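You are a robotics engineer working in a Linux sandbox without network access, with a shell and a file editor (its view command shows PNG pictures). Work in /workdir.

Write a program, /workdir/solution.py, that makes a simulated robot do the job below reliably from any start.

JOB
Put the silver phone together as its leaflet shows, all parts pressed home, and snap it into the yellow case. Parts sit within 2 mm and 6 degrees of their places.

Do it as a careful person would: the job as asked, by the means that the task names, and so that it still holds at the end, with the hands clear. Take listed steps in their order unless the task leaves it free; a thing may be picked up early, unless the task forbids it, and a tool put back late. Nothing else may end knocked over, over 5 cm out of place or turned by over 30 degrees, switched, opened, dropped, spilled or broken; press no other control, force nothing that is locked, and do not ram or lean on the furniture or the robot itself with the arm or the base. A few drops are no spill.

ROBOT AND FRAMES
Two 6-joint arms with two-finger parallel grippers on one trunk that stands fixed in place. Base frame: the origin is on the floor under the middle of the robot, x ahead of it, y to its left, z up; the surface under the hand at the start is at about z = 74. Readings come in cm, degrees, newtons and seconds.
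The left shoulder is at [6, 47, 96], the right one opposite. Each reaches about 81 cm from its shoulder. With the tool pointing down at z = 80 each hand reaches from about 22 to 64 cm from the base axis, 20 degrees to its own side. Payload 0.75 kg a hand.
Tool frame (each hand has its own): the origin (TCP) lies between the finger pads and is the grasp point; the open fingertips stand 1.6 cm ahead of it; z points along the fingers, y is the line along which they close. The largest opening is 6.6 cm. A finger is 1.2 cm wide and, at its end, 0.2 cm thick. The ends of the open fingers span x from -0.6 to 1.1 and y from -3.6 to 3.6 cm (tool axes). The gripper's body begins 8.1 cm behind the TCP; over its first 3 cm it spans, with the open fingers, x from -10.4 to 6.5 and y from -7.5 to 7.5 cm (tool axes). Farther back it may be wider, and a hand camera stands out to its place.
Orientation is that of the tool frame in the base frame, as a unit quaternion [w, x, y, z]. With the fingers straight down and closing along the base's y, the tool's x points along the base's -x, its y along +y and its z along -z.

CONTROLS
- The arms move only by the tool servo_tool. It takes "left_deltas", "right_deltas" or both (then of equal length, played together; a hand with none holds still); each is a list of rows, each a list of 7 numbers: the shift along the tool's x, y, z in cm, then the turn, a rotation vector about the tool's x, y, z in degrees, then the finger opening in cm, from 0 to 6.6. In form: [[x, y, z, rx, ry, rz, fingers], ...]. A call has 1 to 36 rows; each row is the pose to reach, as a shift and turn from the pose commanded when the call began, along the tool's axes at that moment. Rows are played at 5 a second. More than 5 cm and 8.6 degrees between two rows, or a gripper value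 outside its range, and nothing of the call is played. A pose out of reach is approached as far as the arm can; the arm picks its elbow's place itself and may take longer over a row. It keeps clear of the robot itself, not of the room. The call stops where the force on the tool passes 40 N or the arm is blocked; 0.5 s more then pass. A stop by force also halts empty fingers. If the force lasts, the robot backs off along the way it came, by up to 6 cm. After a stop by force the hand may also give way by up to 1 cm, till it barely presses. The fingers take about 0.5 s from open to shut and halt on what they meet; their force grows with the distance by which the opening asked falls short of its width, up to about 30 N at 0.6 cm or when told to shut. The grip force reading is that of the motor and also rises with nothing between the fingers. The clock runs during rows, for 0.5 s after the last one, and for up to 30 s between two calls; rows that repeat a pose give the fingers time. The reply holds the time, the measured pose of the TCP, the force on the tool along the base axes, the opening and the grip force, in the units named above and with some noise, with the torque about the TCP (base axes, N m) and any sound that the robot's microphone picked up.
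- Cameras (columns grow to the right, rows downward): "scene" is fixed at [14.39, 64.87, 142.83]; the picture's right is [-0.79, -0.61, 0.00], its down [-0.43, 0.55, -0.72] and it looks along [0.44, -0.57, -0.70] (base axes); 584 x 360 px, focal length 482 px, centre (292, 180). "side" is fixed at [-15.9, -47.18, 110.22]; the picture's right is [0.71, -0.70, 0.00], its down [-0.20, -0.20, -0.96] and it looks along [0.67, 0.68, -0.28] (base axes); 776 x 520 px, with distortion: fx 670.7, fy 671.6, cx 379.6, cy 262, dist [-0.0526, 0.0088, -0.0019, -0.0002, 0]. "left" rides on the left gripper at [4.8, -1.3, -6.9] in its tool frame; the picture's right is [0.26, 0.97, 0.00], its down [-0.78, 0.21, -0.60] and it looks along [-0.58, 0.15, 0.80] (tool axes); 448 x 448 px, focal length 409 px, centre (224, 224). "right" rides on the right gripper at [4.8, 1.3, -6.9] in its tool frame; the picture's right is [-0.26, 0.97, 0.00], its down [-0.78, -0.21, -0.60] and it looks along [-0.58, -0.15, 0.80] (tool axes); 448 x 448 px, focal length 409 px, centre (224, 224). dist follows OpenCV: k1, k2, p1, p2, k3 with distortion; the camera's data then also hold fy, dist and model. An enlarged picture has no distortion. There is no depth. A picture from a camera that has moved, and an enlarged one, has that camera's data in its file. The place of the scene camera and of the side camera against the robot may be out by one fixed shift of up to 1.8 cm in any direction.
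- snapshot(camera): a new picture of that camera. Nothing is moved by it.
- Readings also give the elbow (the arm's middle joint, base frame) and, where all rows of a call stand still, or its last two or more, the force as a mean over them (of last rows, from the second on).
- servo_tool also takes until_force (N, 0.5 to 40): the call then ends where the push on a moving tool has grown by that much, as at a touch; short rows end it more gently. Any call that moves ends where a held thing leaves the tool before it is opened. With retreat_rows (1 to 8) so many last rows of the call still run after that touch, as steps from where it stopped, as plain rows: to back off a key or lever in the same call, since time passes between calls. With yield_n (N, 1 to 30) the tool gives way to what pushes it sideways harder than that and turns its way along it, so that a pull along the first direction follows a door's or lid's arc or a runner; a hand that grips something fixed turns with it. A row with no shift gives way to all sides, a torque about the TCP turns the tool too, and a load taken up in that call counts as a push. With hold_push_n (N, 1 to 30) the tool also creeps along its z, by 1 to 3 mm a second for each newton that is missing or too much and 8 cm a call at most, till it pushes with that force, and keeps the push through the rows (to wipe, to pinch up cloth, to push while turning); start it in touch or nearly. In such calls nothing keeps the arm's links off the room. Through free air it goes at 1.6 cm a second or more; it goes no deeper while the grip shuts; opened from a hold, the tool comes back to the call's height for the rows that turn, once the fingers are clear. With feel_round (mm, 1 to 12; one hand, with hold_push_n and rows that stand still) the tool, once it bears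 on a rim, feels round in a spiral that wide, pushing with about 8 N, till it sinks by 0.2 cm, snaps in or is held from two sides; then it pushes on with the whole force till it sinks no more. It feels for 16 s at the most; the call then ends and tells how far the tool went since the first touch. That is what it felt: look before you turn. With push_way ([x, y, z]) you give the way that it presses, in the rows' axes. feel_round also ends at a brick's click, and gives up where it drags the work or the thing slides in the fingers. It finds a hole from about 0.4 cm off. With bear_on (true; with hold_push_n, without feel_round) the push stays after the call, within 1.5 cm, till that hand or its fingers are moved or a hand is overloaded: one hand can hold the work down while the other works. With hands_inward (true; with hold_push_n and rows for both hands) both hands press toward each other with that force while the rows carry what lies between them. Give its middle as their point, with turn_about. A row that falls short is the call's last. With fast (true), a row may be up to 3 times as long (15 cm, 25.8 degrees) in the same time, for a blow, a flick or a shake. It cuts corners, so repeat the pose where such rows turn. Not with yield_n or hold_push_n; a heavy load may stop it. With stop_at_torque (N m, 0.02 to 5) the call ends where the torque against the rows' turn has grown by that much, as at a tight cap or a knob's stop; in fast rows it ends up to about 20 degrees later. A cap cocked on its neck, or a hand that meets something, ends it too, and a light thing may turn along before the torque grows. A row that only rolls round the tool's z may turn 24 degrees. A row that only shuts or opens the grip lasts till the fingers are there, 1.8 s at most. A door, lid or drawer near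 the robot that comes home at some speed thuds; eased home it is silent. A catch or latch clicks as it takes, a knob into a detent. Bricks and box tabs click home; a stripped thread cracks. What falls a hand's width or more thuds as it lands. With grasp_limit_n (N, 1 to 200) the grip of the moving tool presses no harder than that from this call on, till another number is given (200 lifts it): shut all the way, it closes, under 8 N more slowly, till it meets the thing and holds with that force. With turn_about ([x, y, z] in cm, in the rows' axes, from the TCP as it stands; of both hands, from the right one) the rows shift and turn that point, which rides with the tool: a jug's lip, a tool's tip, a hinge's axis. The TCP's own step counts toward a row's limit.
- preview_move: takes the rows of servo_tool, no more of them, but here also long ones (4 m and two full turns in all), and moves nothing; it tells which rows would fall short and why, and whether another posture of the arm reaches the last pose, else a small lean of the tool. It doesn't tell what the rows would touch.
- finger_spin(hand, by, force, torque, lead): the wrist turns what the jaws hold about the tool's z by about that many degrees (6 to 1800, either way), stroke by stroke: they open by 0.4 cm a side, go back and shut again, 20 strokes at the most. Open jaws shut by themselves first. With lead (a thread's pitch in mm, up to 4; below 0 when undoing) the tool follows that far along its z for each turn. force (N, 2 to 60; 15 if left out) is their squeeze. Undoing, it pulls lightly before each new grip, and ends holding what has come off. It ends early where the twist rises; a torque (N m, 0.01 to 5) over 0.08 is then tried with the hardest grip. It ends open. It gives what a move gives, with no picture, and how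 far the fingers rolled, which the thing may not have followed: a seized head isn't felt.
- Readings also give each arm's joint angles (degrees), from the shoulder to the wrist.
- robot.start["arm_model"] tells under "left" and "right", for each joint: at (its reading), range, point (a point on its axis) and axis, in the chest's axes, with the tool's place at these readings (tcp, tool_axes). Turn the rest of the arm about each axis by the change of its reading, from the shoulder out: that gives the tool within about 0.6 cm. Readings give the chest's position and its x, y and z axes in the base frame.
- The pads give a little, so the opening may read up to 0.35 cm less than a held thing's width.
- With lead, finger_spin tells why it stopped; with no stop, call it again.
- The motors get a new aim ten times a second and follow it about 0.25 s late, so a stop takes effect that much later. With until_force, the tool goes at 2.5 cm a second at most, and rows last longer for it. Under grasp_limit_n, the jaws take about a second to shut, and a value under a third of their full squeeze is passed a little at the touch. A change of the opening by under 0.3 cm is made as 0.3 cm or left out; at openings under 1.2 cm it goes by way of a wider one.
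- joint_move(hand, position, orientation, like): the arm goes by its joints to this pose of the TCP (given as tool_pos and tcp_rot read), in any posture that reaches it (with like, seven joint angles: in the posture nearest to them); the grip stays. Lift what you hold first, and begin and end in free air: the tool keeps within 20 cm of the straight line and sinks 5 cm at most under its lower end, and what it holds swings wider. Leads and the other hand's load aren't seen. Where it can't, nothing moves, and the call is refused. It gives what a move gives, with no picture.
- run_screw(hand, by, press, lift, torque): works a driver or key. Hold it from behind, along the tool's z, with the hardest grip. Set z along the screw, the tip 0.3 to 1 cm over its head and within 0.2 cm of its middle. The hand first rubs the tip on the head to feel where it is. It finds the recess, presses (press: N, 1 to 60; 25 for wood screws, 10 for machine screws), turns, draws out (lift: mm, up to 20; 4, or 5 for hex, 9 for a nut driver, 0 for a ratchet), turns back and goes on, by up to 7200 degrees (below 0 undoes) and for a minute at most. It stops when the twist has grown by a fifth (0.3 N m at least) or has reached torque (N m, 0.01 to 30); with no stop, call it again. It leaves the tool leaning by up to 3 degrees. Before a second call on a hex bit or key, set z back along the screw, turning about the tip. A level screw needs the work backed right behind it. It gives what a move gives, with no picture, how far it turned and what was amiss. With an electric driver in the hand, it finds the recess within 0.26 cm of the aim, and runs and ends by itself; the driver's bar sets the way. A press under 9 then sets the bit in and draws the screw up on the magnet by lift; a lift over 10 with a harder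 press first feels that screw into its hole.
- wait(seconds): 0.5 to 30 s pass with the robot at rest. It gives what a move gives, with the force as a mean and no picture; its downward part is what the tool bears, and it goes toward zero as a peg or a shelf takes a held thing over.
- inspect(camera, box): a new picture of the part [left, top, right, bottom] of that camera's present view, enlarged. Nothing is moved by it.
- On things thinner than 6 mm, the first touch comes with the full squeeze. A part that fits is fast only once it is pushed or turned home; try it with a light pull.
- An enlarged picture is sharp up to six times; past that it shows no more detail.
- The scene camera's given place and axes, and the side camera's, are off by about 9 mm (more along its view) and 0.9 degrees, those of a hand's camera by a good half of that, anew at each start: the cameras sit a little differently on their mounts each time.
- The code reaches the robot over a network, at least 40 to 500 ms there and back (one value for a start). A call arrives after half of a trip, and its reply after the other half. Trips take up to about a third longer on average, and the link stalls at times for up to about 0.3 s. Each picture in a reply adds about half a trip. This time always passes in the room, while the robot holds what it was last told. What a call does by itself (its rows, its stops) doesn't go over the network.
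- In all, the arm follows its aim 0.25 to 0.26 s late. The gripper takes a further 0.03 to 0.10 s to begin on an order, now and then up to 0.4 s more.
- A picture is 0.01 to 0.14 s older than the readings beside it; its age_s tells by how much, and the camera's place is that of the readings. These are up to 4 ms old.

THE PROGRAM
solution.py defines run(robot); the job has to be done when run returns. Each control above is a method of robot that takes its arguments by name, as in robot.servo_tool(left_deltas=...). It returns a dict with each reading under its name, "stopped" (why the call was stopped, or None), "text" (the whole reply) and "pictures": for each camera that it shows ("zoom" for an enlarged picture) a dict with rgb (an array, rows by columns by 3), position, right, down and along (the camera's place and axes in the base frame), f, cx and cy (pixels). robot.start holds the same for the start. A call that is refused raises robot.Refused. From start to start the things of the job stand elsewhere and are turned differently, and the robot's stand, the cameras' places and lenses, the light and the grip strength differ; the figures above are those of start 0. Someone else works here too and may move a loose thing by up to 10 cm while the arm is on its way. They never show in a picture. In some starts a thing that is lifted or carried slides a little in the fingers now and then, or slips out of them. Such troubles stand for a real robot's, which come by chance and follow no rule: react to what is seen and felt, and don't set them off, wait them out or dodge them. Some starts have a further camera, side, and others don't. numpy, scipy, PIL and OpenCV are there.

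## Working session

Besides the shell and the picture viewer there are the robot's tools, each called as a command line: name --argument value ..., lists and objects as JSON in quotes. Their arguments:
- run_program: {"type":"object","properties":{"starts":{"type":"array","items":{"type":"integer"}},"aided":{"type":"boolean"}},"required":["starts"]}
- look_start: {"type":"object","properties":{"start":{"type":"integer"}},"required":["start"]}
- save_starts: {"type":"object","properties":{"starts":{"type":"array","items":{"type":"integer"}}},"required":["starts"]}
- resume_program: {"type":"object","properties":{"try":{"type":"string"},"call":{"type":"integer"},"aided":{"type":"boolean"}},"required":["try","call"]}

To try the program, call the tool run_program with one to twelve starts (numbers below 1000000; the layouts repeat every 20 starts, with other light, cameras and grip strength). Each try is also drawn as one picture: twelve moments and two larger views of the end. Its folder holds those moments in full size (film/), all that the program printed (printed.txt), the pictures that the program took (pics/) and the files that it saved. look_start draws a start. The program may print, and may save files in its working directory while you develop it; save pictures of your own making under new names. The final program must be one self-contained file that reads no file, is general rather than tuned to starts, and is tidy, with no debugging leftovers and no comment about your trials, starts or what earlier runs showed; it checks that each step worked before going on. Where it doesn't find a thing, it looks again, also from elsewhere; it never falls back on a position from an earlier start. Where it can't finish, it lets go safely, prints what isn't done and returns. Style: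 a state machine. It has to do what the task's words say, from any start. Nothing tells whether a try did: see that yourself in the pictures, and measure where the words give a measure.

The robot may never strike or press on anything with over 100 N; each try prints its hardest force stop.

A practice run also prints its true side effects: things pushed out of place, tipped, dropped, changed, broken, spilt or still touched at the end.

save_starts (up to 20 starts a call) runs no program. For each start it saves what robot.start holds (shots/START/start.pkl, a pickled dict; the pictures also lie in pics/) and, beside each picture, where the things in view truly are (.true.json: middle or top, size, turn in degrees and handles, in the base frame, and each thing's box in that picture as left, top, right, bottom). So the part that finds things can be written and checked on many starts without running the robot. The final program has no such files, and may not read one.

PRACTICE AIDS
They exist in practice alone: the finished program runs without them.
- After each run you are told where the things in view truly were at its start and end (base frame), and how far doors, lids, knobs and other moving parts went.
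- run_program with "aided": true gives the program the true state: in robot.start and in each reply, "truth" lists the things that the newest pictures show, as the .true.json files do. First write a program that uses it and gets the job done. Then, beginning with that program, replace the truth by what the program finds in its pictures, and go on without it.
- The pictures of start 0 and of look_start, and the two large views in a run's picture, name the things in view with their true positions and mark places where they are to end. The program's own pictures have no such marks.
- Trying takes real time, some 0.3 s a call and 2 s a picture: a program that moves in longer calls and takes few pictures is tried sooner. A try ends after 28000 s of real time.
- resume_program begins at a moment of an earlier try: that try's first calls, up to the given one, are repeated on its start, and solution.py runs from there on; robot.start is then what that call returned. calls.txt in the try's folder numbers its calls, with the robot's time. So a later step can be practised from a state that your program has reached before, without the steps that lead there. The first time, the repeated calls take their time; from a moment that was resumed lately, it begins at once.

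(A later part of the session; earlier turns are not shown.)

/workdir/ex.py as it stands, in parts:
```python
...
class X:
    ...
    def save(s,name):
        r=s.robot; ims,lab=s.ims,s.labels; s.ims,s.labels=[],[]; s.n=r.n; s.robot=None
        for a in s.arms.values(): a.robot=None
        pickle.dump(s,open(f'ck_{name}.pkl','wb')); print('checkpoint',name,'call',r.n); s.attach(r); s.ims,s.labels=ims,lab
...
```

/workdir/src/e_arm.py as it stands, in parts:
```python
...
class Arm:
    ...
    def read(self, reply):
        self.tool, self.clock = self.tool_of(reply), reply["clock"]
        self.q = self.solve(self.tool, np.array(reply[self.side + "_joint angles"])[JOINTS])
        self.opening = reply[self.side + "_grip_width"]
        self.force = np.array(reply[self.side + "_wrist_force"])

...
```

```bash
cd /workdir && cat src/i_plan.py
```

```text
# ---------------------------------------------------------------- which hand takes a thing, how, and where to

UTMOST = 59.5       # the wrist's greatest distance from the shoulder in fetching a thing
REACH = 58.0        # and in putting it down
STEADY = 54.0       # the distance up to which the arm is steady enough for fine work
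SPARE = 7           # degrees that a plan leaves to the joints
BODY = np.array([(x, y, -9.7) for x in (-10.8, 6.6) for y in (-7.5, 7.5)])      # corners of the gripper's body
FINGER = np.array([(x, y, -h) for h in (0, 0.08, 0.16, 0.25, 0.4, 0.6, 0.85, 1.2, 1.7, 2.4)
                   for x in np.linspace(-TIP_HALF + FAR_EDGE[0] * h, TIP_HALF + OUTER_EDGE[0] * h, 9 if h == 0 else 5)
                   for y in (0, TIP_THICK + OUTER_EDGE[1] * h)])
LET_GO = 0.35       # by how much the jaws open to let a thing go


@dataclass
class Plan:
    thing: Thing
    arm: Arm
    grasp: Grasp
    cost: float
    site: np.ndarray = None     # where the thing is to be put down, unless that is its seat

    @property
    def goal(self):
        return self.thing.base.T @ self.thing.seat if self.site is None else self.site


class Planner:
    def __init__(self, bench):
        self.bench = bench
        self.shunned = []       # poses in which a hand has failed to take a thing

    def clearance(self, hand, width, opening, thing, margin, brush=0.0):
        """How high the fingers stay, as they close, over whatever lies within the margin of them, this thing apart.

        Their slanting backs may push things aside by 'brush' cm."""
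        tips = [FINGER[FINGER[:, 2] == 0] + (0, y, 0) for y in np.arange(width / 2, opening / 2, 0.25)]
        finger = np.vstack([*tips, FINGER + (0, opening / 2, 0)])
        margins = np.tile(np.interp(-finger[:, 2], (0, 0.25), (margin, margin - brush)), 2)[:, None, None]
        points = carry(hand, np.r_[finger, finger * (1, -1, 1)])
        least = points[:, 2].min() - TABLE
        for other in self.bench.lying(thing):
            if norm(other.T[:2, 3] - hand[:2, 3]) < norm(other.size) / 2 + opening / 2 + 3:
                inside, solids = carry(inv(other.T), points)[:, None], np.array(other.solids)
                over = (np.maximum(solids[:, 0] - inside, inside - solids[:, 1]) < margins)[..., :2].all(2)
                least = min(least, np.where(over, inside[..., 2] - solids[:, 1, 2], np.inf).min())
        return least

    def release_height(self, thing, hand, width, least):
        """The least height over this pose at which the fingers can open without touching anything."""
        return float(np.clip(0.03 - self.clearance(hand, width, width + LET_GO - 0.05, thing, 0.04), least, least + 1.5))

    def strain(self, arm, hand):
        """What speaks against this pose: a stretched arm, or a gripper that hangs low or sticks out of the job's area."""
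        body, area = carry(hand, BODY), self.bench.area
        if arm.stretch(hand) > UTMOST or body[:, 2].min() < TABLE + 2.5 or off_trunk(hand @ inv(TIP)) < 0:
            return math.inf
        beyond = max(0, *(body[:, :2].max(0) - area.max(0)), area[:, 1].min() - body[:, 1].min())
        low = max(0, TABLE + 4.5 - body[:, 2].min())
        return 0.1 * beyond + 3 * low + 0.05 * max(0, arm.stretch(hand) - STEADY + 2) ** 2 + 2 * max(0, arm.stretch(hand) - REACH)

    @staticmethod
    def reaches(arm, hand):
        return all(arm.angles_for(raised(hand, z), SPARE) is not None for z in (0, 4))

    def transfer(self, thing, lean, site=None, reach=REACH):
        """The best way to take the thing to this site, or to its seat, leaning and reaching there no more than that."""
        best = Plan(thing, None, None, math.inf, site)
        goal = best.goal
        options = [(grasp.cost + self.strain(arm, thing.T @ grasp.hand) + self.strain(arm, goal @ grasp.hand), arm, grasp)
                   for arm in self.bench.arms for grasp in thing.grasps
                   if abs(grasp.lean) <= lean and arm.stretch(goal @ grasp.hand) <= reach]
        for cost, arm, grasp in sorted(options, key=lambda option: option[0]):
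            if cost >= best.cost:
                break
            lift = max(0, 0.04 - self.clearance(thing.T @ grasp.hand, grasp.width, grasp.opening, thing, 0.06, 0.12))
            if lift > grasp.bite - 0.03:
                continue
            grasp = replace(grasp, hand=raised(grasp.hand, lift), bite=grasp.bite - lift)
            take, put = thing.T @ grasp.hand, goal @ grasp.hand
            cost += np.interp(grasp.bite, (0.03, 0.12, 0.18, 0.23, 0.28, 0.4), (16, 8, 4, 1.5, 0.3, 0))
            cost += 3 * np.clip(-0.1 - self.clearance(take, grasp.width, grasp.opening, thing, 0.25), 0, 0.3)
            cost += 2 * sum(norm(between(take, old) * (1, 1, 3, 0.1, 0.1, 0.1)) < 0.7 for old in self.shunned)
            if cost < best.cost and self.reaches(arm, take) and self.reaches(arm, put):
                if site is None:
                    cost += 5 * (self.release_height(thing, put, grasp.width, thing.drop) - thing.drop)
                best = min(best, Plan(thing, arm, grasp, cost, site), key=lambda plan: plan.cost)
        return best if best.arm else None

    def sites(self, thing, arms):
        """Free places within these arms' reach where the thing could be put down, each with a cost for being cramped."""
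        taken = cells_in(*[other.footprint() for other in self.bench.lying(thing)])
        room = CELL * cv2.distanceTransform(np.pad(self.bench.usable & ~taken, 1).astype(np.uint8), cv2.DIST_L2, 5)[1:-1, 1:-1]
        spots = GRID[::3, ::3][room[::3, ::3] > thing.size[:2].min() / 2]
        spots = spots[[self.span(arms, pose((*spot, TABLE))) < REACH + 4 for spot in spots]]
        points = np.stack(np.meshgrid(*[np.linspace(-s / 2, s / 2, int(s) + 2) for s in thing.size[:2]]), -1).reshape(-1, 2)
        for yaw in yaw_of(thing.T) + np.arange(0, 360, 20):
            cells = np.round((spots[:, None] + points @ rot([0, 0, yaw])[:2, :2].T - GRID[0, 0]) / CELL).astype(int)
            gaps = room[tuple(cells.clip(0, np.array(room.shape) - 1).transpose(2, 0, 1))].min(1)
            for spot, gap in zip(spots[gaps > 0.9], gaps[gaps > 0.9]):
                yield 0.6 * max(0, 2 - gap), flat(*spot, TABLE, yaw)

    def shift(self, thing, drawback, sequel=lambda site: 0):
        """A plan that takes the thing to the free place with the least drawback, and with the cheapest sequel."""
        ranked = [(cost + drawback(site) + 0.02 * norm(site[:2, 3] - thing.T[:2, 3]) + 0.004 * abs(yaw_of(site @ inv(thing.T))), site)
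                  for cost, site in self.sites(thing, self.takers(thing, 35))]
        ranked.sort(key=lambda entry: entry[0])
        plans = []
        for cost, site in ranked[:12] + ranked[12:200:8] + ranked[200:1000:40] + ranked[1000::200]:
            plan = self.transfer(thing, 35, site)
            cost += plan.cost + sequel(site) if plan else math.inf
            if cost < math.inf:
                plans.append((cost, plan))
                if len(plans) == 8:
                    break
        return min(plans, key=lambda entry: entry[0])[1] if plans else None

    def takers(self, thing, lean):
        """The arms that can reach the thing."""
        return [arm for arm in self.bench.arms
                if any(abs(grasp.lean) <= lean and self.strain(arm, thing.T @ grasp.hand) < math.inf for grasp in thing.grasps)]

    @staticmethod
    def span(arms, T):
        """How far the nearest of these arms has to stretch to work upright at this place."""
        return min((norm(T[:3, 3] + (0, 0, 21.6) - arm.shoulder) for arm in arms), default=math.inf)

    def awkward(self, arms, T):
        """How ill this place suits these arms: it may be far from them, or too near the trunk."""
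        return float(np.interp(self.span(arms, T), (48, 52, STEADY, REACH, 66), (0, 0.3, 1, 2.5, 5)) + max(0, 28.5 - T[0, 3]))

    def set_aside(self, thing):
        frame = self.bench.frame.T
        arms = [arm for arm in self.bench.arms if self.span([arm], frame) < REACH] or self.bench.arms
        return self.shift(thing, lambda site: self.awkward(arms, site) - 0.1 * min(15, norm(site[:2, 3] - frame[:2, 3])))

    def bring_seat(self, steps, urgent):
        """A plan that brings the seats of these steps to the arms that can take their things, the first above all if that is urgent."""
        thing = steps[0]
        needs = [(self.takers(part, 35 if part is thing else 24) or self.bench.arms, part.seat, 3 if urgent and part is thing else 0.5)
                 for part in steps if part.base is thing.base and not part.lost]

        def drawback(site):
            return sum(weight * self.awkward(arms, site @ seat) for arms, seat, weight in needs)

        def sequel(site):
            plan = self.transfer(thing, 35, site @ thing.seat)
            return plan.cost if plan else math.inf

        plan = self.shift(thing.base, drawback, sequel)
        return plan if plan and drawback(plan.site) < drawback(thing.base.T) - 1.2 else None

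    def bring_thing(self, thing):
        """A plan that takes the thing to where an arm that works at its seat can reach it."""
        seat = thing.base.T @ thing.seat
        nearest = min(self.bench.arms, key=lambda arm: self.span([arm], seat))
        return self.shift(thing, lambda site: self.awkward([nearest], site))

    def poke(self, T, arm):
        """The hand, and its pose, that best presses at this place."""
        options = []
        for other, turn, lean in itertools.product(self.bench.arms, (0, 90, 180, 270), LEANS):
            tilt = pose((0, 0, TIP_HALF * abs(math.sin(math.radians(lean)))), rot([0, lean, 0]))
            hand = flat(*T[:3, 3], yaw_of(T) + turn) @ tilt @ DOWN
            effort = 0.004 * norm(between(other.hand, hand)[3:]) + 0.5 * (other is not arm)
            options.append((self.strain(other, hand) + 0.1 * abs(lean) + effort, other, hand))
        for cost, other, hand in sorted(options, key=lambda option: option[0]):
            if cost < math.inf and self.reaches(other, hand):
                return other, hand
        raise Trouble("no hand can press there")

    def other_side(self, arm, hand):
        """This pose, turned about the fingers as far as the arm allows."""
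        turned = [hand @ flat(0, 0, 0, side * turn) for turn in (150, 120, 90, 60, 30) for side in (1, -1)]
        return next((view for view in turned if self.strain(arm, view) < 0.8 and self.reaches(arm, view)), hand)
```

```bash
cd /workdir && cat src/j_job.py; cat tr.py rs.sh
```

```text
# ---------------------------------------------------------------- the job, as a state machine

SETBACKS = 12       # that are borne in one step
PRESSINGS = 3       # before a thing that won't go home is taken out again
SLIDES = 2          # before a thing that lies askew in its seat is lifted out
PUSHES = (13, 20, 26)       # newtons with which a part is pressed, one after the other until it snaps in


class Job:
    """Each state is a method that does its share of the work and gives the next state."""

    def __init__(self, robot):
        self.robot, self.bench = robot, Bench(robot)
        self.planner = Planner(self.bench)
        self.steps = [*self.bench.parts, self.bench.frame]      # the things that have yet to go into their seats
        self.plan, self.origin = None, None
        self.arm = self.bench.arms[0]
        self.setbacks, self.fumbles, self.pressings, self.slides, self.seat_brought = 0, 0, 0, 0, False
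        self.flush = False      # whether the last push went all the way
        self.seat = None        # the present step's seat as last seen
        self.lie, self.shove = None, None   # the thing's pose in the seat's axes until it is touched, and where it is to slide to

    def run(self, state=None):
        state = state or self.survey
        while state:
            try:
                state = state()
            except (Trouble, self.robot.Refused) as trouble:
                print("Setback:", trouble)
                self.setbacks += 1
                state = self.back_off if self.setbacks < SETBACKS + 3 else None

    def survey(self):
        self.bench.survey()
        return self.choose

    def choose(self):
        """Decides what is moved next: the thing whose turn it is, or one that is in its way or out of reach."""
        if not self.steps:
            return self.finish
        if self.setbacks >= SETBACKS:
            return self.give_up
        bench, planner, thing = self.bench, self.planner, self.steps[0]
        for item in bench.loose:
            needed = item in (thing, thing.base)
            if item.lost and (needed or item.T is not None) or needed and item.half_seen and not bench.lying_on(item):
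                bench.seek(item)
        if self.lie is None and thing in bench.lying_on(thing.base):
            return self.check
        in_the_way = bench.lying_on(thing.base, thing) + bench.lying_on(thing)
        if in_the_way:
            self.plan = planner.set_aside(in_the_way[0])
        else:
            seat_free = self.lie is None and not self.seat_brought
            self.plan = (seat_free and thing is bench.parts[0] and planner.bring_seat(self.steps, False)
                         or planner.transfer(thing, 12, reach=STEADY + 1)
                         or seat_free and planner.bring_seat(self.steps, True)
                         or planner.transfer(thing, 35, reach=STEADY + 1)
                         or planner.transfer(thing, 35) or planner.bring_thing(thing))
        if self.plan is None:
            thing.lost, thing.base.lost, self.lie = True, True, None
            raise Trouble("there is no way to move the " + thing.name)
        self.arm = self.plan.arm
        return self.size_up if self.plan.site is None and thing.wide and self.lie is None else self.grasp

    def size_up(self):
        """Measures a seat that the thing will hide from the camera, with the hand as it will be held there."""
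        thing, planned = self.plan.thing, self.plan.goal
        self.bench.hover(self.arm, planned @ self.plan.grasp.hand, 3, OPEN)
        self.seat = self.bench.measure(self.arm, thing.base, 2) @ thing.seat
        return self.grasp if norm(between(planned, self.seat)[:2]) < 1 else self.choose

    def grasp(self):
        bench, arm, thing, grasp = self.bench, self.arm, self.plan.thing, self.plan.grasp
        lie, self.lie = self.lie if thing is self.steps[0] else None, None
        mark, offset = (thing, np.eye(4)) if lie is None or thing.wide else (thing.base, thing.seat @ lie)      # what the camera goes by
        planned, play = thing.T, (grasp.opening - grasp.width) / 2
        bench.hover(arm, planned @ grasp.hand, 3, max(grasp.opening, 4.5))
        T = bench.measure(arm, mark, 2) @ offset
        if norm(between(planned, T) * (1, 1, 2, 0.15, 0.15, 0.1)) > 1.2 or bench.lying_on(thing):
            self.setbacks += 0.5
            return self.choose
        over = lambda height: raised(T @ grasp.hand, height)
        arm.glide(over(thing.size[2] + 0.7), grasp.opening, 1.2)
        T = bench.measure(arm, mark, 0.6, height=0.12 if mark.level else 0.25) @ offset
        if play > 0.3:
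            arm.ease(over(thing.size[2] + 0.7), play / 2, 0.6, turn=2)
            arm.glide(over(0.05), stride=0.5)
        else:
            arm.glide(over(grasp.bite + 0.4), stride=0.5)
            arm.ease(over(grasp.bite + 0.25), 0.05, 0.1)
        for _ in range(3):
            arm.ease(over(0), min(0.12, play / 2), 0.05, turn=2, tries=12)
            T = bench.follow(arm, mark, T @ inv(offset)) @ offset
            miss = arm.hand[:3, 3] - over(0)[:3, 3]
            beside = norm(miss[:2]) < 0.2 and -0.1 < miss[2] < 0.065
            if beside or miss[2] > 0.25:
                break
        self.planner.shunned.append(over(0))
        if not beside:
            raise Trouble("the fingers can't get beside the " + thing.name)
        arm.load, arm.held = thing, pose((0, between(over(0), arm.hand)[1], 0)) @ inv(arm.hand) @ T
        if lie is not None and self.shove is not None and self.plan.site is None:
            return self.slide(T @ inv(lie) @ self.shove)
        self.origin, self.fumbles = T, 0
        arm.jaws(min(grasp.opening, grasp.width + 0.4))
        arm.jaws(0, grasp_limit_n=thing.squeeze)
        if not self.holding():
            raise Trouble("the fingers missed the " + thing.name)
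        covered = max(0, TRUNK_EDGE[0] - carry(T, thing.corners())[:, 0].min())
        if covered:
            arm.glide(pose((covered, 0, 0)) @ over(0.3), stride=0.8)
        arm.glide(pose((covered, 0, 0)) @ over(1.5), stride=0.8)
        bench.rise(arm)
        self.look_at_load(0.25)
        self.planner.shunned.pop()
        return self.lower

    def slide(self, goal):
        """Pinches the thing lightly and slides it to this pose."""
        arm = self.arm
        self.slides += 1
        arm.jaws(0, grasp_limit_n=4)
        arm.ease(goal @ inv(arm.held), 0.04, 0.06, arm.held[:3, 3], tries=10)
        self.let_go(goal)
        return self.check

    def holding(self):
        return self.arm.load is not None and -0.45 < self.arm.opening - self.plan.grasp.width < 0.45 and self.arm.opening > 0.05

    def look_at_load(self, half, picture=None):
        """Measures how the thing sits between the fingers, for it may have slid."""
        arm, thing = self.arm, self.arm.load
        if not self.holding():
            raise Trouble("the " + thing.name + " has slipped out")
        picture = picture or arm.look(carry(arm.hand @ arm.held, thing.corners(0.5)))
        spread = (half, half, half / 2, 3, 3, 3)
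        found = refine(picture, thing.shape, inv(arm.mount) @ arm.held, spread, half)
        if found.score < 0.8:
            plane, spread = camera_of(picture) @ inv(arm.mount) @ arm.held, (0.3, 0.3, 0.3, 9, 9, 3)
            fits = hunt(picture, thing, plane, 1.2, 4, (-0.3, 0, 0.2), spread)
            if max(fit_.score for fit_ in [found, *fits]) < 0.65:      # it may have swung round between the fingertips
                swings = [pose(turn=rot([0, side * angle, 0])) for angle in range(6, 45, 6) for side in (1, -1)]
                fits += [refine(picture, thing.shape, inv(arm.mount) @ swing @ arm.held, spread, 0.4) for swing in swings]
            found = max([found, *fits], key=lambda f: f.merit)
        if found.score < 0.55:
            raise Trouble("the " + thing.name + " can't be made out between the fingers")
        arm.held = arm.mount @ found.T

    def lower(self):
        """Brings the thing just over its seat or site, and lets it go there."""
        bench, arm, plan, thing = self.bench, self.arm, self.plan, self.plan.thing
        seating = plan.site is None
        if seating and thing.base.lost:
            bench.seek(thing.base)
        goal = plan.goal
        over = lambda height: raised(goal, height) @ inv(arm.held)
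        if seating:
            goal = self.seat = self.peek_at_seat(over(0))
        bench.hover(arm, over(0))
        self.look_at_load(0.15)
        if self.planner.strain(arm, over(0)) == math.inf and self.planner.strain(arm, goal @ plan.grasp.hand) < math.inf:
            return self.put_back
        height = self.planner.release_height(thing, over(0), plan.grasp.width, thing.drop if seating else 0.0) + 0.06
        arm.glide(over(height + 1.0), stride=1.2)
        arm.glide(over(height + 0.1), stride=0.5)
        across, turn = (0.055 if thing.snaps else 0.04, np.clip(2.5 / thing.size.max(), 0.25, 1.2)) if seating else (0.5, 5)
        for _ in range(4):
            if seating:
                picture = arm.look(carry(goal, thing.corners(1.5)))
                self.look_at_load(0.1, picture)
                if not thing.wide:
                    goal = bench.follow(arm, thing.base, goal @ inv(thing.seat), picture) @ thing.seat
            if arm.ease(over(height), across, 0.08, arm.held[:3, 3], turn) < (0.13 if seating else 1):
                break
            if arm.hand[2, 3] > over(height + 0.15)[2, 3]:
                raise Trouble("something is in the way of the " + thing.name)
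        else:
            raise Trouble("the " + thing.name + " won't come to rest over its seat")
        self.let_go(raised(goal, 0.15 * seating), not seating)
        self.pressings = self.slides = 0
        if seating:
            return self.check
        bench.rise(arm)
        arm.jaws(OPEN)
        self.seat_brought = thing is self.steps[0].base
        bench.measure(arm, thing, 1.5)
        return self.choose

    def peek_at_seat(self, hand):
        """Looks past the load at its seat. Under a wide one, the earlier and fuller view counts if the seat hasn't moved."""
        bench, arm, thing = self.bench, self.arm, self.plan.thing
        bench.travel(arm, bench.vantage(arm, bench.above(hand), thing.base))
        seat = bench.measure(arm, thing.base, 2, arm.look(), height=0.14) @ thing.seat
        return self.seat if thing.wide and norm(between(self.seat, seat) * (1, 1, 0, 0, 0, 0.15)) < 0.3 else seat

    def let_go(self, T, level=False):
        arm, thing = self.arm, self.arm.load
        arm.jaws(max(arm.opening + LET_GO, 1.2))
        arm.load, self.flush = None, False
        self.bench.map.place(thing, T, FLAT if level else ADRIFT)
        thing.level = level
        arm.glide(raised(arm.hand, 1.5), stride=0.8)

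    def check(self):
        """Looks how the thing lies in or by its seat: from two sides, unless it has snapped in."""
        bench, thing = self.bench, self.steps[0]
        self.arm, hand = self.planner.poke(thing.T @ pose((0, 0, thing.size[2])), self.arm)
        bench.hover(self.arm, hand, 2.5, OPEN)
        self.seat, found = bench.measure_in_seat(self.arm, thing)
        self.lie = found.T
        if any(arm.snapped for arm in bench.arms) and norm(self.lie[:2, 3]) < 0.4:
            return self.next_step
        if not thing.wide:
            bench.hover(self.arm, self.planner.other_side(self.arm, hand), 2.5)
            self.seat, second = bench.measure_in_seat(self.arm, thing)
            self.lie = fuse(found, second)
        home = self.lies_within(0.15, 4, 0.6) and self.flush if thing.wide else self.lies_within(0.15, 5, 0.05) and self.pressings
        if home and not (thing.snaps and self.pressings < PRESSINGS):
            if thing.snaps:
                print("No snap was heard, but it sits flush:", thing.name)
            return self.next_step
        if self.pressings < PRESSINGS and (home or self.lies_within(*thing.slack * (1 + 0.25 * self.slides), 0.6)):
            return self.press
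        return self.set_right

    def lies_within(self, offset, turn, height):
        lie = self.lie
        return np.abs(lie[:2, 3]).max() < offset and abs(yaw_of(lie)) < turn and lie[2, 3] < height and tilt_of(lie) < 18

    def set_right(self):
        """A thing with one edge in its seat is to slide downhill against the far wall, where it drops in. Any other is lifted."""
        thing, lie = self.steps[0], self.lie
        print("Not yet in its seat:", thing.name)
        self.setbacks, self.shove = self.setbacks + 0.5, None
        if self.slides < SLIDES and self.lies_within(0.5, 10, 0.28):
            downhill = np.clip(lie[:2, 2] * thing.size[:2] / (RIB - FLOOR), -1, 1)
            self.lie, self.shove = flat(*lie[:3, 3], yaw_of(lie)), pose((*0.06 * downhill, lie[2, 3]))
        elif self.pressings and not thing.snaps and self.lies_within(0.5, 10, 0.2):     # it is wedged, and would lift the phone
            return self.press if self.pressings < PRESSINGS else self.give_up
        thing.T = thing.base.T @ thing.seat @ self.lie
        return self.choose

    def press(self):
        """Presses the thing home, harder and harder if it is one that snaps in."""
        thing = self.steps[0]
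        forces = PUSHES if thing.snaps else PUSHES[self.pressings:][:1]
        self.pressings, self.flush, self.lie = self.pressings + 1, True, None
        for along in (0, -4, 4) if thing.wide and self.pressings > 1 else (0,):
            arm, hand = self.planner.poke(self.seat @ pose((along, 0, thing.size[2])), self.arm)
            self.arm = arm
            self.bench.hover(arm, hand, 2.5, 0)
            arm.glide(raised(hand, 1.3), stride=1.2)
            arm.glide(raised(hand, 0.45), stride=0.5)
            arm.ease(raised(hand, 0.35), 0.1, 0.25, turn=5)
            for force in forces:
                low = arm.bear_down([(hand, share * (force + self.pressings)) for share in np.linspace(0, 1, 6)])
                if arm.snapped:
                    break
            self.flush &= low < hand[2, 3] + 0.11
            arm.glide(raised(hand, 2), stride=1)
            if arm.snapped:
                break
        thing.T = raised(thing.base.T @ thing.seat, 0.03)
        return self.check

    def next_step(self):
        thing = self.steps.pop(0)
        thing.base.take_in(thing)
        self.bench.loose.remove(thing)
        self.setbacks, self.pressings, self.seat_brought, self.lie, self.planner.shunned = 0, 0, False, None, []
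        for arm in self.bench.arms:
            arm.snapped = False
        print("Pressed home:", thing.name)
        return self.choose

    def back_off(self):
        """After a setback: gets the hand clear, and goes on with what it still holds or starts the move anew."""
        arm, thing, self.lie = self.arm, self.arm.load, None
        if self.bench.area is None:
            return self.survey
        if thing is not None and self.holding():
            self.bench.rise(arm)
            self.fumbles += 1
            return self.lower if self.fumbles < 3 and self.setbacks < SETBACKS else self.put_back
        if thing is not None:
            thing.T, thing.lost, arm.load, self.flush = arm.hand @ arm.held, True, None, False
            arm.jaws(arm.opening + 0.6)
        self.bench.rise(arm)
        return self.choose

    def put_back(self):
        """Sets the thing down where it was taken. If it has swung round in the fingers, that turns it back."""
        arm, thing, hand = self.arm, self.arm.load, self.origin @ self.plan.grasp.hand
        self.setbacks += 0.5
        arm.glide(raised(arm.hand, 0.2 * thing.size.max()), stride=2)
        arm.glide(raised(hand, arm.hand[2, 3] - hand[2, 3]), stride=3)
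        arm.glide(raised(hand, 0.2), stride=0.5)
        self.let_go(self.origin)
        thing.lost = True
        return self.choose

    def give_up(self):
        print("Not done:", ", ".join(thing.name for thing in self.steps))
        return self.finish

    def finish(self):
        for arm in self.bench.arms:
            self.bench.park(arm)
        if not self.steps:
            print("The phone is put together and sits in its case.")


def run(robot):
    Job(robot).run()
from dev import *
import dev,os,traceback
CFG=json.load(open('/workdir/cfg.json')) if os.path.exists('/workdir/cfg.json') else {}
LOG=[]; IMS=[]; LAB=[]
def log(*a):
    s=' '.join(str(x) for x in a); open('log.txt','a').write(s+'\n')
class Counted:
    def __init__(s,robot,n=0):
        s.robot,s.n,s.start,s.Refused=robot,n,robot.start,robot.Refused; s.truth={t['name']:t for t in robot.start.get('truth',[])}; s.clock=robot.start['clock']; s.pics=0; s.when={}
    def __getattr__(s,k):
        f=getattr(s.robot,k)
        def g(**kw):
            s.n+=1
            try: r=f(**kw)
            except s.Refused as e: log('  [%d] refused'%s.n,e); raise
            s.clock=r.get('clock',s.clock); s.pics+=k in('snapshot','inspect'); s.last=r
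            for t in r.get('truth',[]): s.truth[t['name']]=t; s.when[t['name']]=s.n
            if r.get('stopped'): log('  [%d] stopped:'%s.n,r['stopped'])
            for l in r.get('text','').split('\n'):
                if l.startswith('heard'): log('  [%d]'%s.n,l)
            return r
        return g
NAMES={'frame':'silver phone frame','case':'yellow phone case','logic':'green logic board','shield':'steel shield lid','earpiece':'earpiece speaker','camera':'camera module','charger':'blue charging board','motor':'vibration motor','speaker':'square loudspeaker','battery':'slim red battery','screen':'black touch screen'}
J=[None]
def true(thing):
    r=J[0].robot; t=r.truth.get(NAMES.get(thing.key)) or next((v for k,v in r.truth.items() if thing.key in k),None)
    return t
def tstr(thing):
    t=true(thing)
    return '' if not t else f"true {t['centre'][:2]} z{t['foot_top_z']} yaw {t['yaw']} tilt {t.get('tilt')}"
def pstr(T): return f"({T[0,3]:.2f},{T[1,3]:.2f},{T[2,3]:.2f}) yaw {yaw_of(T):.1f} tilt {tilt_of(T):.1f}"
def show(im,label): IMS.append(im); LAB.append(f'{J[0].robot.n} {label}')
_note=Bench.note
def note(self,picture,thing,found,*a,**k):
    old=thing.T; T=_note(self,picture,thing,found,*a,**k)
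    log(f'  [{J[0].robot.n}] see {thing.key} s{found.score:.2f} v{found.seen:.2f}',pstr(T),'' if old is None else f'moved {between(old,T)}',tstr(thing))
    if len(found.found)==len(thing.shape.top): show(draw(picture,thing.shape,found.T,found.found,False,400),thing.key)
    else: show(draw(picture,thing.shape,found.T,None,False,400),thing.key)
    return T
Bench.note=note
_match=Bench.match
def match(self,picture,thing,*a,**k):
    try: return _match(self,picture,thing,*a,**k)
    except Lost:
        p,sh,f=max(RF[-3:],key=lambda r:r[2].merit); log('  measure failed',thing.key,round(f.score,2),round(f.seen,2),tstr(thing))
        show(draw(p,sh,f.T,f.found,False,400),'LOST '+thing.key); raise
Bench.match=match
def vec(T): return between(np.eye(4),T)
_fuse=dev.fuse
def fuse(a,b):
    T=_fuse(a,b); log('  FUSED',vec(a.T),vec(b.T),'=>',vec(T),tstr(J[0].steps[0])); return T
dev.fuse=fuse
_follow=Bench.follow
def follow(self,arm,thing,T,*a,**k):
    RF.clear(); R=_follow(self,arm,thing,T,*a,**k); p,sh,f=RF[0]; show(draw(p,sh,f.T,f.found,False,400),'follow '+thing.key)
    log(f'  [{arm.robot.n}] follow {thing.key} s{f.score:.2f} v{f.seen:.2f}',between(T,R)); return R
Bench.follow=follow
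_refine=dev.refine; RF=[]
def refine(picture,shape,*a,**k):
    f=_refine(picture,shape,*a,**k); RF.append((picture,shape,f)); del RF[:-12]; return f
dev.refine=refine
_lal=Job.look_at_load
def look_at_load(self,*a,**k):
    old=self.arm.held; RF.clear()
    try: return _lal(self,*a,**k)
    finally:
        if RF:
            p,sh,f=max(RF,key=lambda r:r[2].merit); show(draw(p,sh,f.T,f.found,False,400),'held')
            log(f'  [{self.robot.n}] held s{f.score:.2f} v{f.seen:.2f} moved',between(old,self.arm.held),'opening',self.arm.opening,pstr(self.arm.hand@self.arm.held),tstr(self.arm.load))
Job.look_at_load=look_at_load
_ease=Arm.ease; MISSED=set()
def ease(self,hand,across,upward,point=(0,0,0),*a,**k):
    job=J[0]; key=self.load and self.load.key
    if key in str(CFG.get('miss','')).split(',') and sys._getframe(1).f_code.co_name=='lower' and job.plan.site is None and key not in MISSED:
        rng=np.random.default_rng(int(abs(job.robot.start['left_tool_pos'][0])*1000)+len(key)*7+ord(key[0])+CFG.get('seed',0)); ang=rng.choice(8)*np.pi/4; d=rng.uniform(.12,.2)*np.array([np.cos(ang),np.sin(ang),0])
        hand=pose(job.seat[:3,:3]@d)@hand; MISSED.add(key); log('  MISS on purpose',key,d)
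    n=self.robot.n; m=lambda:np.r_[carry(hand,point)-carry(self.hand,point),between(self.hand,hand)[5]]; m0=m()
    r=_ease(self,hand,across,upward,point,*a,**k); log(f'  [{self.robot.n}] ease {self.robot.n-n} calls',m0,'->',m(),r); return r
Arm.ease=ease
_bear=Arm.bear_down
def bear_down(self,course):
    r=_bear(self,course); hand,force=course[-1]; log(f'  [{self.robot.n}] bear {force}',self.hand[:3,3]-hand[:3,3],'low %.2f'%(r-hand[2,3]),REC[-2]['force']); return r
Arm.bear_down=bear_down
_play=Arm.play; REC=[]
def play(self,aims,grip=None,**o):
    q0,t0,A=self.q,self.clock,self.solve(self.aim,self.q); aims=list(aims); Q=[]
    for T in aims: Q.append(self.solve(T,Q[-1] if Q else A))
    try: return _play(self,aims,grip,**o)
    finally:
        l=self.robot.last
        REC.append(dict(n=self.robot.n,side=self.side,t0=t0,t=self.clock,q0=q0,q=self.q,aim0=A,aims=np.array(Q),raw=np.array(l[self.side+'_joint angles'])[JOINTS],force=self.force,torque=np.array(l[self.side+'_torque']),load=self.load and self.load.key,who=sys._getframe(1).f_code.co_name,J=self.chain(self.q)[1],tool=self.tool))
Arm.play=play
def attach(job,r):
    job.robot=r
    for a in job.bench.arms: a.robot=r
def flush(name):
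    if IMS:
        sheet(IMS,name+'.jpg',min(4,len(IMS)),400,LAB); IMS.clear(); LAB.clear()
class Stop(Exception): pass
def traced(name):
    f=getattr(Job,name)
    def g(self):
        r=self.robot; attach(self,None)
        pickle.dump((self,name,r.truth),open(f'ck_{r.n}.pkl','wb')) if r.n!=getattr(r,'saved',-1) else None
        r.saved=r.n; attach(self,r)
        key=self.steps[0].key if self.steps else '-'
        if CFG.get('until')==f'{name} {key}' or CFG.get('until')==key or r.clock>CFG.get('clock',1e9) or self.setbacks>=CFG.get('setbacks',99): raise Stop
        log(f'[{r.n}] t={r.clock:.0f} {name.upper()} {key}'); t=time.process_time(); n=r.n
        try: return f(self)
        except (Trouble,r.Refused) as e: log('  TROUBLE',e); print(f'[{r.n}] {name} {key}:',end=' '); raise
        finally:
            flush(f's{n:04d}_{name}_{key}')
            if name=='check' and self.lie is not None: log('  LIE',key,vec(self.lie),'true tilt',(true(self.steps[0]) or {}).get('tilt'))
            if name=='choose' and self.plan:
                p=self.plan; log(f'  plan {p.thing.key} {p.arm.side} turn {yaw_of(p.grasp.hand@DOWN):.0f} at {p.grasp.hand[:3,3]} lean {p.grasp.lean} room {p.grasp.opening-p.grasp.width:.1f} bite {p.grasp.bite:.2f} cost {p.cost:.2f}','seat' if p.site is None else 'site '+pstr(p.site),f'cpu {time.process_time()-t:.1f}')
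    g.__name__=name; g.plain=f; setattr(Job,name,g)
for _n in CFG.get('states','survey choose size_up grasp lower check set_right press next_step back_off put_back give_up finish').split():
    if hasattr(Job,_n): traced(_n)
def go(robot):
    if CFG.get('run'):
        if CFG.get('calls'): CFG['run'],CFG['call']=[(a,int(b)) for a,b in (x.split(':') for x in CFG['calls'].split(',')) if os.path.basename(os.getcwd()).split('_')[1]==a.split('_')[1]][0]
        job,name,truth=pickle.load(open(f"/workdir/runs/{CFG['run']}/ck_{CFG['call']}.pkl",'rb')); r=Counted(robot,CFG['call']); r.truth={**truth,**r.truth}; attach(job,r)

        if os.path.exists('/workdir/patch.py'): exec(open('/workdir/patch.py').read(),{**globals(),'job':job})
        state=getattr(job,CFG.get("state") or name)
    else: r=Counted(robot); job=Job(r); state=None
    J[0]=job
    try: job.run(state)
    except Stop: print('stopped by cfg')
    except Exception: traceback.print_exc(); flush('crash')
    pickle.dump(REC,open('rec.pkl','wb'))
    print('calls',r.n,'pics',r.pics,'clock',round(r.clock))
#!/bin/bash
# usage: rs.sh key=value ...   (run=, call=, until=, state=, setbacks=, clock=)
python3 - "$@" <<'P'
import sys,json
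d={}
for a in sys.argv[1:]:
    k,v=a.split('=',1); d[k]=int(v) if v.isdigit() else v
json.dump(d,open('/workdir/cfg.json','w')); print(d)
P
cat > /workdir/solution.py <<'P'
import sys; sys.path.insert(0,'/workdir')
import tr
def run(robot): tr.go(robot)
P
```

```bash
cd /workdir && cp -r src old/src_ctx8 && cat > build.sh <<'E'
#!/bin/bash
cd /workdir && cat src/*.py > solution.py && python3 -c "import ast;ast.parse(open('solution.py').read())" && wc solution.py
E
chmod +x build.sh && ./build.sh
```

```text
 1759 11746 92927 solution.py
```

run_program --starts '[22,25,29,30]'

```text
start 22: the program ran to its end; ended at 951 s after 585 calls; force stops 0; side effects: none; picture: runs/054_start22/film.png
truly, at the start (base frame, cm): yellow phone case middle [37.8, -0.3, 74.4], turned -79.0 degrees; earpiece speaker middle [22.9, 24.0, 75.5], turned 23.0 degrees; square loudspeaker middle [26.9, -23.8, 75.5], turned -79.0 degrees; vibration motor middle [29.1, -28.9, 75.5], turned 13.0 degrees; silver phone frame middle [27.9, -0.6, 74.3], turned -94.0 degrees; green logic board middle [34.4, 17.5, 75.4], turned -67.0 degrees; steel shield lid middle [33.5, 23.1, 75.4], turned -53.0 degrees; camera module middle [31.2, 27.5, 75.5], turned -76.0 degrees; blue charging board middle [24.8, -18.8, 75.5], turned -59.0 degrees; slim red battery middle [40.8, 2.6, 75.0], turned -69.0 degrees; black touch screen middle [34.7, -20.5, 75.4], turned -70.0 degrees; square parts board middle [28.9, 20.6, 74.6], turned -67.0 degrees; square parts board middle [31.5, -21.8, 74.6], turned -67.0 degrees; smartphone leaflet middle [62.3, -4.1, 87.3], turned -104.0 degrees; blue silicone pad middle [32.0, -58.8, 75.4], turned -88.0 degrees; open red phone middle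 [40.2, -58.8, 75.6], turned -93.0 degrees
truly, at the end (base frame, cm): yellow phone case middle [37.8, -0.3, 74.4], turned -79.0 degrees; earpiece speaker middle [35.6, 4.5, 74.5], turned -79.0 degrees; square loudspeaker middle [40.3, -5.1, 74.5], turned 101.0 degrees; vibration motor middle [37.1, -5.7, 74.5], turned -79.0 degrees; silver phone frame middle [37.8, -0.3, 74.5], turned -79.0 degrees; green logic board middle [37.3, 2.5, 74.4], turned -79.0 degrees; steel shield lid middle [37.2, 2.5, 74.6], turned -78.0 degrees; camera module middle [38.1, 5.0, 74.5], turned -78.0 degrees; blue charging board middle [38.6, -5.4, 74.5], turned -79.0 degrees; slim red battery middle [38.1, -1.6, 74.5], turned -79.0 degrees; black touch screen middle [37.8, -0.3, 74.9], turned -79.0 degrees; square parts board middle [28.9, 20.6, 74.6], turned -67.0 degrees; square parts board middle [31.5, -21.8, 74.6], turned -67.0 degrees; green plug middle [37.2, 47.1, 74.5], turned -90.0 degrees; green lead middle [25.9, 50.5, 74.2]; green plug middle [37.2, 53.9, 74.5], turned -90.0 degrees
Pressed home: logic board
Pressed home: shield lid
Pressed home: earpiece
Setback: stopped in row 9 (left hand): the held thing left the tool; the commanded pose is now the measured one
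Pressed home: camera module
Pressed home: charging board
Pressed home: vibration motor
Pressed home: loudspeaker
Pressed home: battery
Pressed home: screen
Pressed home: phone
The phone is put together and sits in its case.

start 25: the program ran to its end; ended at 992 s after 632 calls; force stops 0; side effects: none; picture: runs/054_start25/film.png
truly, at the start (base frame, cm): yellow phone case middle [56.6, -5.9, 74.4], turned -89.0 degrees; earpiece speaker middle [46.4, 24.8, 75.5], turned -7.0 degrees; square loudspeaker middle [48.2, -24.3, 75.5], turned -120.0 degrees; vibration motor middle [46.5, -29.5, 75.5], turned -28.0 degrees; silver phone frame middle [43.5, -5.2, 74.3], turned -110.0 degrees; green logic board middle [53.1, 13.4, 75.4], turned -97.0 degrees; steel shield lid middle [55.2, 18.7, 75.4], turned -83.0 degrees; camera module middle [55.4, 23.7, 75.5], turned -106.0 degrees; blue charging board middle [50.0, -19.1, 75.5], turned -100.0 degrees; slim red battery middle [36.1, 11.1, 74.2], turned -158.0 degrees; black touch screen middle [56.3, -26.9, 75.4], turned -111.0 degrees; square parts board middle [53.0, -25.8, 74.6], turned -108.0 degrees; square parts board middle [49.9, 18.9, 74.6], turned -97.0 degrees; blue silicone pad middle [47.0, -63.8, 75.4], turned -88.0 degrees
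truly, at the end (base frame, cm): yellow phone case middle [38.6, -16.0, 74.4], turned -90.0 degrees; earpiece speaker middle [37.4, -10.9, 74.4], turned -90.0 degrees; square loudspeaker middle [40.2, -21.2, 74.5], turned 90.0 degrees; vibration motor middle [36.9, -21.2, 74.5], turned -90.0 degrees; silver phone frame middle [38.6, -16.0, 74.5], turned -90.0 degrees; green logic board middle [38.6, -13.1, 74.4], turned -90.0 degrees; steel shield lid middle [38.5, -13.1, 74.6], turned -90.0 degrees; camera module middle [39.9, -10.9, 74.5], turned -90.0 degrees; blue charging board middle [38.4, -21.2, 74.5], turned -90.0 degrees; slim red battery middle [38.6, -17.3, 74.5], turned -90.0 degrees; black touch screen middle [38.6, -16.0, 74.9], turned -89.0 degrees; green lead middle [40.9, 45.5, 74.2]; green plug middle [52.2, 42.1, 74.5], turned -90.0 degrees; square parts board middle [49.7, 18.9, 74.6], turned -97.0 degrees; square parts board middle [53.0, -25.8, 74.6], turned -108.0 degrees; green plug middle [52.2, 48.9, 74.5], turned -90.0 degrees
Pressed home: logic board
Setback: the fingers missed the shield lid
Pressed home: shield lid
Not yet in its seat: earpiece
Not yet in its seat: earpiece
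Pressed home: earpiece
Pressed home: camera module
Pressed home: charging board
Pressed home: vibration motor
Pressed home: loudspeaker
Pressed home: battery
Pressed home: screen
Pressed home: phone
The phone is put together and sits in its case.

start 29: the program ran to its end; ended at 665 s after 508 calls; force stops 12, the hardest at 54 N; side effects: none; picture: runs/054_start29/film.png
truly, at the start (base frame, cm): yellow phone case middle [48.3, -5.9, 74.4], turned -89.0 degrees; earpiece speaker middle [39.8, 19.7, 75.5], turned -5.0 degrees; square loudspeaker middle [40.3, -29.3, 75.5], turned -77.0 degrees; vibration motor middle [42.6, -34.3, 75.5], turned 15.0 degrees; silver phone frame middle [29.4, -6.4, 74.3], turned -80.0 degrees; green logic board middle [46.8, 8.5, 75.4], turned -95.0 degrees; steel shield lid middle [48.7, 13.9, 75.4], turned -81.0 degrees; camera module middle [48.8, 18.9, 75.5], turned -104.0 degrees; blue charging board middle [38.0, -24.3, 75.5], turned -57.0 degrees; slim red battery middle [55.4, 30.1, 74.2], turned 77.0 degrees; black touch screen middle [48.0, -25.7, 75.4], turned -68.0 degrees; square parts board middle [44.8, -27.2, 74.6], turned -65.0 degrees; square parts board middle [43.5, 13.8, 74.6], turned -95.0 degrees; smartphone leaflet middle [68.5, -8.0, 87.3], turned -89.0 degrees; open red phone middle [45.2, -63.8, 75.6], turned -93.0 degrees; long parts board middle [49.3, -63.8, 74.6], turned -90.0 degrees
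truly, at the end (base frame, cm): yellow phone case middle [48.3, -5.9, 74.4], turned -89.0 degrees; earpiece speaker middle [28.2, 3.9, 74.3], turned -80.0 degrees; square loudspeaker middle [32.7, -5.8, 74.3], turned -80.0 degrees; vibration motor middle [29.4, -6.4, 74.3], turned -80.0 degrees; silver phone frame middle [30.3, -1.0, 74.3], turned -80.0 degrees; green logic board middle [29.8, 1.9, 74.3], turned -80.0 degrees; steel shield lid middle [29.7, 1.9, 74.5], turned -80.0 degrees; camera module middle [30.7, 4.3, 74.3], turned -81.0 degrees; blue charging board middle [31.0, -6.1, 74.3], turned -81.0 degrees; slim red battery middle [55.4, 30.1, 74.2], turned 77.0 degrees; black touch screen middle [48.0, -25.7, 75.4], turned -68.0 degrees; green lead middle [30.9, 45.5, 74.2]; green plug middle [42.2, 42.1, 74.5], turned -90.0 degrees; square parts board middle [44.8, -27.2, 74.6], turned -65.0 degrees; green plug middle [42.2, 48.9, 74.5], turned -90.0 degrees; square parts board middle [43.4, 13.9, 74.6], turned -95.0 degrees
Pressed home: logic board
Pressed home: shield lid
Pressed home: earpiece
Pressed home: camera module
Pressed home: charging board
Pressed home: vibration motor
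Pressed home: loudspeaker
Setback: stopped in row 10 (left hand): the force on the tool passed its limit at 54 N (the readings are from after the stop); the commanded pose is now the measured one
Setback: stopped in row 3 (left hand): the force on the tool passed its limit at 51 N (the readings are from after the stop); the commanded pose is now the measured one
Setback: stopped in row 4 (left hand): the force on the tool passed its limit at 40 N (the readings are from after the stop); the commanded pose is now the measured one
Setback: stopped in row 6 (left hand): the force on the tool passed its limit at 49 N (the readings are from after the stop); the commanded pose is now the measured one
Setback: stopped in row 6 (left hand): the force on the tool passed its limit at 45 N (the readings are from after the stop); the commanded pose is now the measured one
Setback: stopped in row 6 (left hand): the force on the tool passed its limit at 44 N (the readings are from after the stop); the commanded pose is now the measured one
Setback: stopped in row 6 (left hand): the force on the tool passed its limit at 44 N (the readings are from after the stop); the commanded pose is now the measured one
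Setback: stopped in row 6 (left hand): the force on the tool passed its limit at 44 N (the readings are from after the stop); the commanded pose is now the measured one
Setback: stopped in row 6 (left hand): the force on the tool passed its limit at 44 N (the readings are from after the stop); the commanded pose is now the measured one
Setback: stopped in row 6 (left hand): the force on the tool passed its limit at 44 N (the readings are from after the stop); the commanded pose is now the measured one
Setback: stopped in row 6 (left hand): the force on the tool passed its limit at 45 N (the readings are from after the stop); the commanded pose is now the measured one
Setback: stopped in row 5 (left hand): the force on the tool passed its limit at 48 N (the readings are from after the stop); the commanded pose is now the measured one
Not done: battery, screen, phone

start 30: the program ran to its end; ended at 974 s after 529 calls; force stops 0; side effects: none; picture: runs/054_start30/film.png
truly, at the start (base frame, cm): yellow phone case middle [46.7, -8.4, 74.4], turned -98.0 degrees; earpiece speaker middle [30.8, 19.6, 75.5], turned 17.0 degrees; square loudspeaker middle [35.0, -31.5, 75.5], turned -78.0 degrees; vibration motor middle [37.3, -36.5, 75.5], turned 14.0 degrees; silver phone frame middle [29.1, -7.2, 74.3], turned -106.0 degrees; green logic board middle [41.4, 11.8, 75.4], turned -73.0 degrees; steel shield lid middle [41.2, 17.5, 75.4], turned -59.0 degrees; camera module middle [39.6, 22.2, 75.5], turned -79.0 degrees; blue charging board middle [32.8, -26.5, 75.5], turned -58.0 degrees; slim red battery middle [35.8, 20.2, 74.7], turned 13.0 degrees; black touch screen middle [42.8, -28.0, 75.4], turned -69.0 degrees; square parts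 board middle [39.6, -29.4, 74.6], turned -66.0 degrees; square parts board middle [36.4, 15.5, 74.6], turned -73.0 degrees
truly, at the end (base frame, cm): yellow phone case middle [46.7, -8.4, 74.4], turned -98.0 degrees; earpiece speaker middle [28.2, 2.6, 74.3], turned -86.0 degrees; square loudspeaker middle [31.7, -7.5, 74.3], turned 94.0 degrees; vibration motor middle [28.5, -7.7, 74.3], turned -85.0 degrees; silver phone frame middle [29.8, -2.4, 74.3], turned -86.0 degrees; green logic board middle [29.6, 0.5, 74.3], turned -86.0 degrees; steel shield lid middle [29.5, 0.5, 74.5], turned -85.0 degrees; camera module middle [30.7, 2.8, 74.3], turned -86.0 degrees; blue charging board middle [30.0, -7.6, 74.3], turned -86.0 degrees; slim red battery middle [35.8, 20.2, 74.7], turned 13.0 degrees; black touch screen middle [42.8, -28.0, 75.4], turned -69.0 degrees; green lead middle [30.9, 45.5, 74.2]; square parts board middle [39.6, -29.5, 74.6], turned -66.0 degrees; green plug middle [42.1, 42.1, 74.5], turned -90.0 degrees; square parts board middle [36.3, 15.5, 74.6], turned -73.0 degrees; green plug middle [42.1, 48.9, 74.5], turned -90.0 degrees
Pressed home: logic board
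Pressed home: shield lid
Pressed home: earpiece
Pressed home: camera module
Pressed home: charging board
Pressed home: vibration motor
Pressed home: loudspeaker
Setback: there is no way to move the battery
Setback: there is no way to move the battery
Setback: there is no way to move the battery
Setback: there is no way to move the battery
Setback: there is no way to move the battery
Setback: there is no way to move the battery
Setback: there is no way to move the battery
Setback: there is no way to move the battery
Setback: there is no way to move the battery
Setback: there is no way to move the battery
Setback: there is no way to move the battery
Setback: there is no way to move the battery
Not done: battery, screen, phone
```

View /workdir/runs/054_start29/film.png

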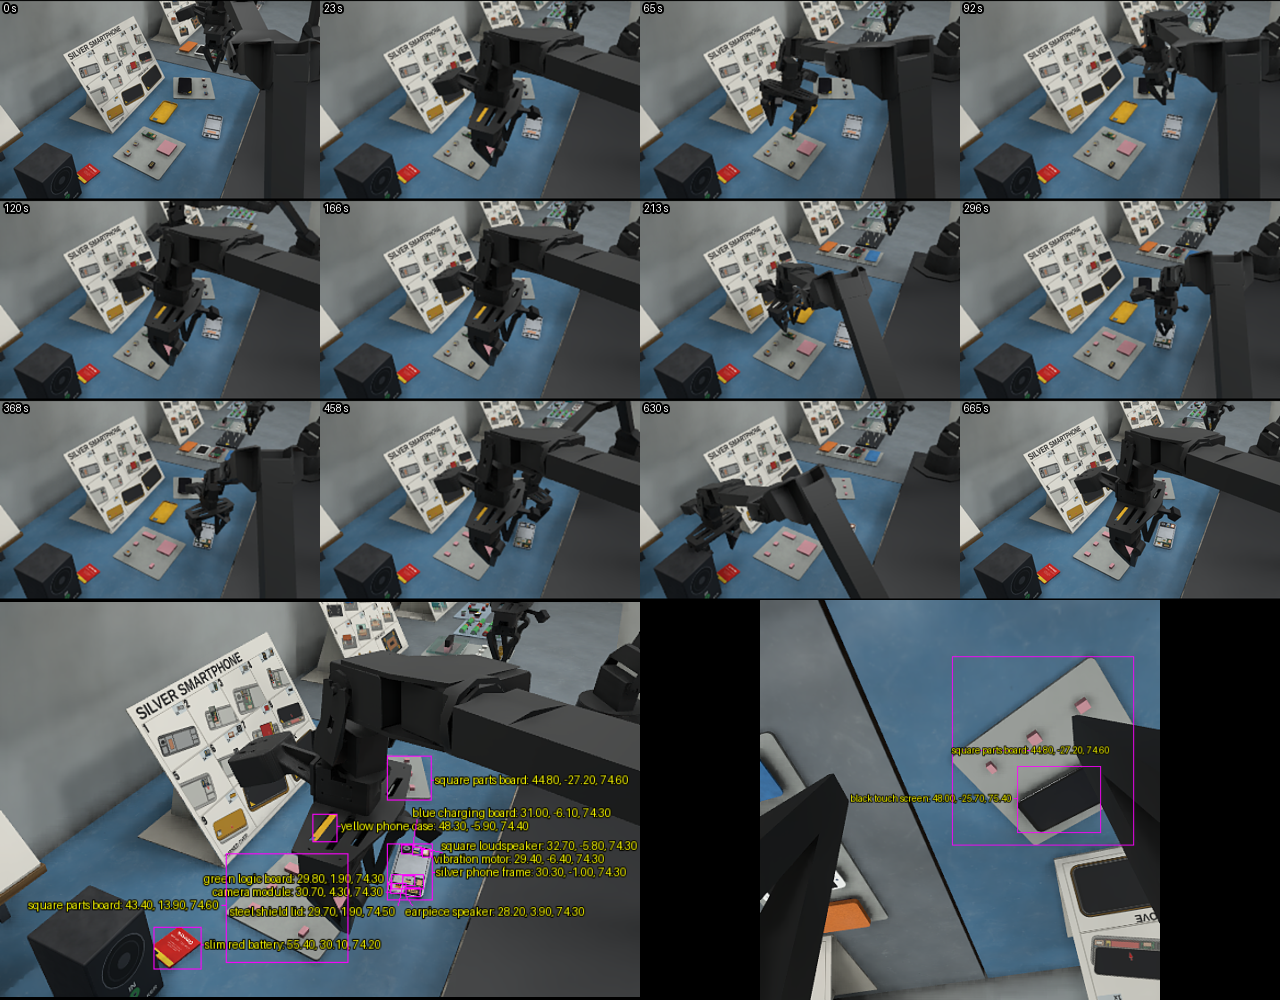

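```bash
cd /workdir && ls runs/054_start29 runs/054_start29/film; ls runs/054_start29/pics | wc -l; sed -n 440,470p runs/054_start29/calls.txt | cut -c1-220
```

```text
runs/054_start29:
calls.txt
film
film.png
pics
printed.txt
solution.py

runs/054_start29/film:
00_0s.png
01_23s.png
02_65s.png
03_92s.png
04_120s.png
05_166s.png
06_213s.png
07_296s.png
08_368s.png
09_458s.png
10_630s.png
11_665s.png
420
440 569.7 s inspect
441 571.1 s servo_tool
442 572.5 s servo_tool
443 572.6 s inspect
444 574.0 s servo_tool
445 575.4 s servo_tool
446 576.4 s servo_tool
447 577.8 s servo_tool
448 579.4 s servo_tool
449 579.4 s inspect
450 584.3 s servo_tool
451 585.9 s servo_tool
452 585.9 s inspect
453 588.8 s servo_tool
454 590.2 s servo_tool
455 591.8 s servo_tool
456 594.0 s servo_tool
457 595.2 s servo_tool
458 596.8 s servo_tool
459 598.1 s servo_tool
460 598.2 s inspect
461 603.1 s servo_tool
462 606.3 s servo_tool
463 606.4 s inspect
464 611.3 s servo_tool
465 614.5 s servo_tool
466 617.0 s servo_tool
467 617.8 s joint_move
468 619.2 s servo_tool
469 620.1 s joint_move
470 621.4 s servo_tool
```

```bash
cd /workdir && python3 -c "
from PIL import Image
a=[Image.open(f).convert('RGB') for f in ['runs/054_start29/film/00_0s.png','runs/054_start29/film/10_630s.png','runs/054_start30/film/00_0s.png','runs/054_start22/film/00_0s.png']]
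print([i.size for i in a])
w,h=a[0].size
s=Image.new('RGB',(2*w,2*h))
for k,i in enumerate(a): s.paste(i,((k%2)*w,(k//2)*h))
s.save('v/a.jpg',quality=88)"; ls shots | head -30; ls shots/9 shots/9/pics
```

```text
[(640, 400), (640, 400), (640, 400), (640, 400)]
0
1
10
11
12
13
14
15
16
17
18
19
2
3
4
5
6
7
8
9
shots/9:
pics
start.pkl

shots/9/pics:
000_left.json
000_left.png
000_left.true.json
000_right.json
000_right.png
000_right.true.json
000_scene.json
000_scene.png
000_scene.true.json
000_side.json
000_side.png
000_side.true.json
```

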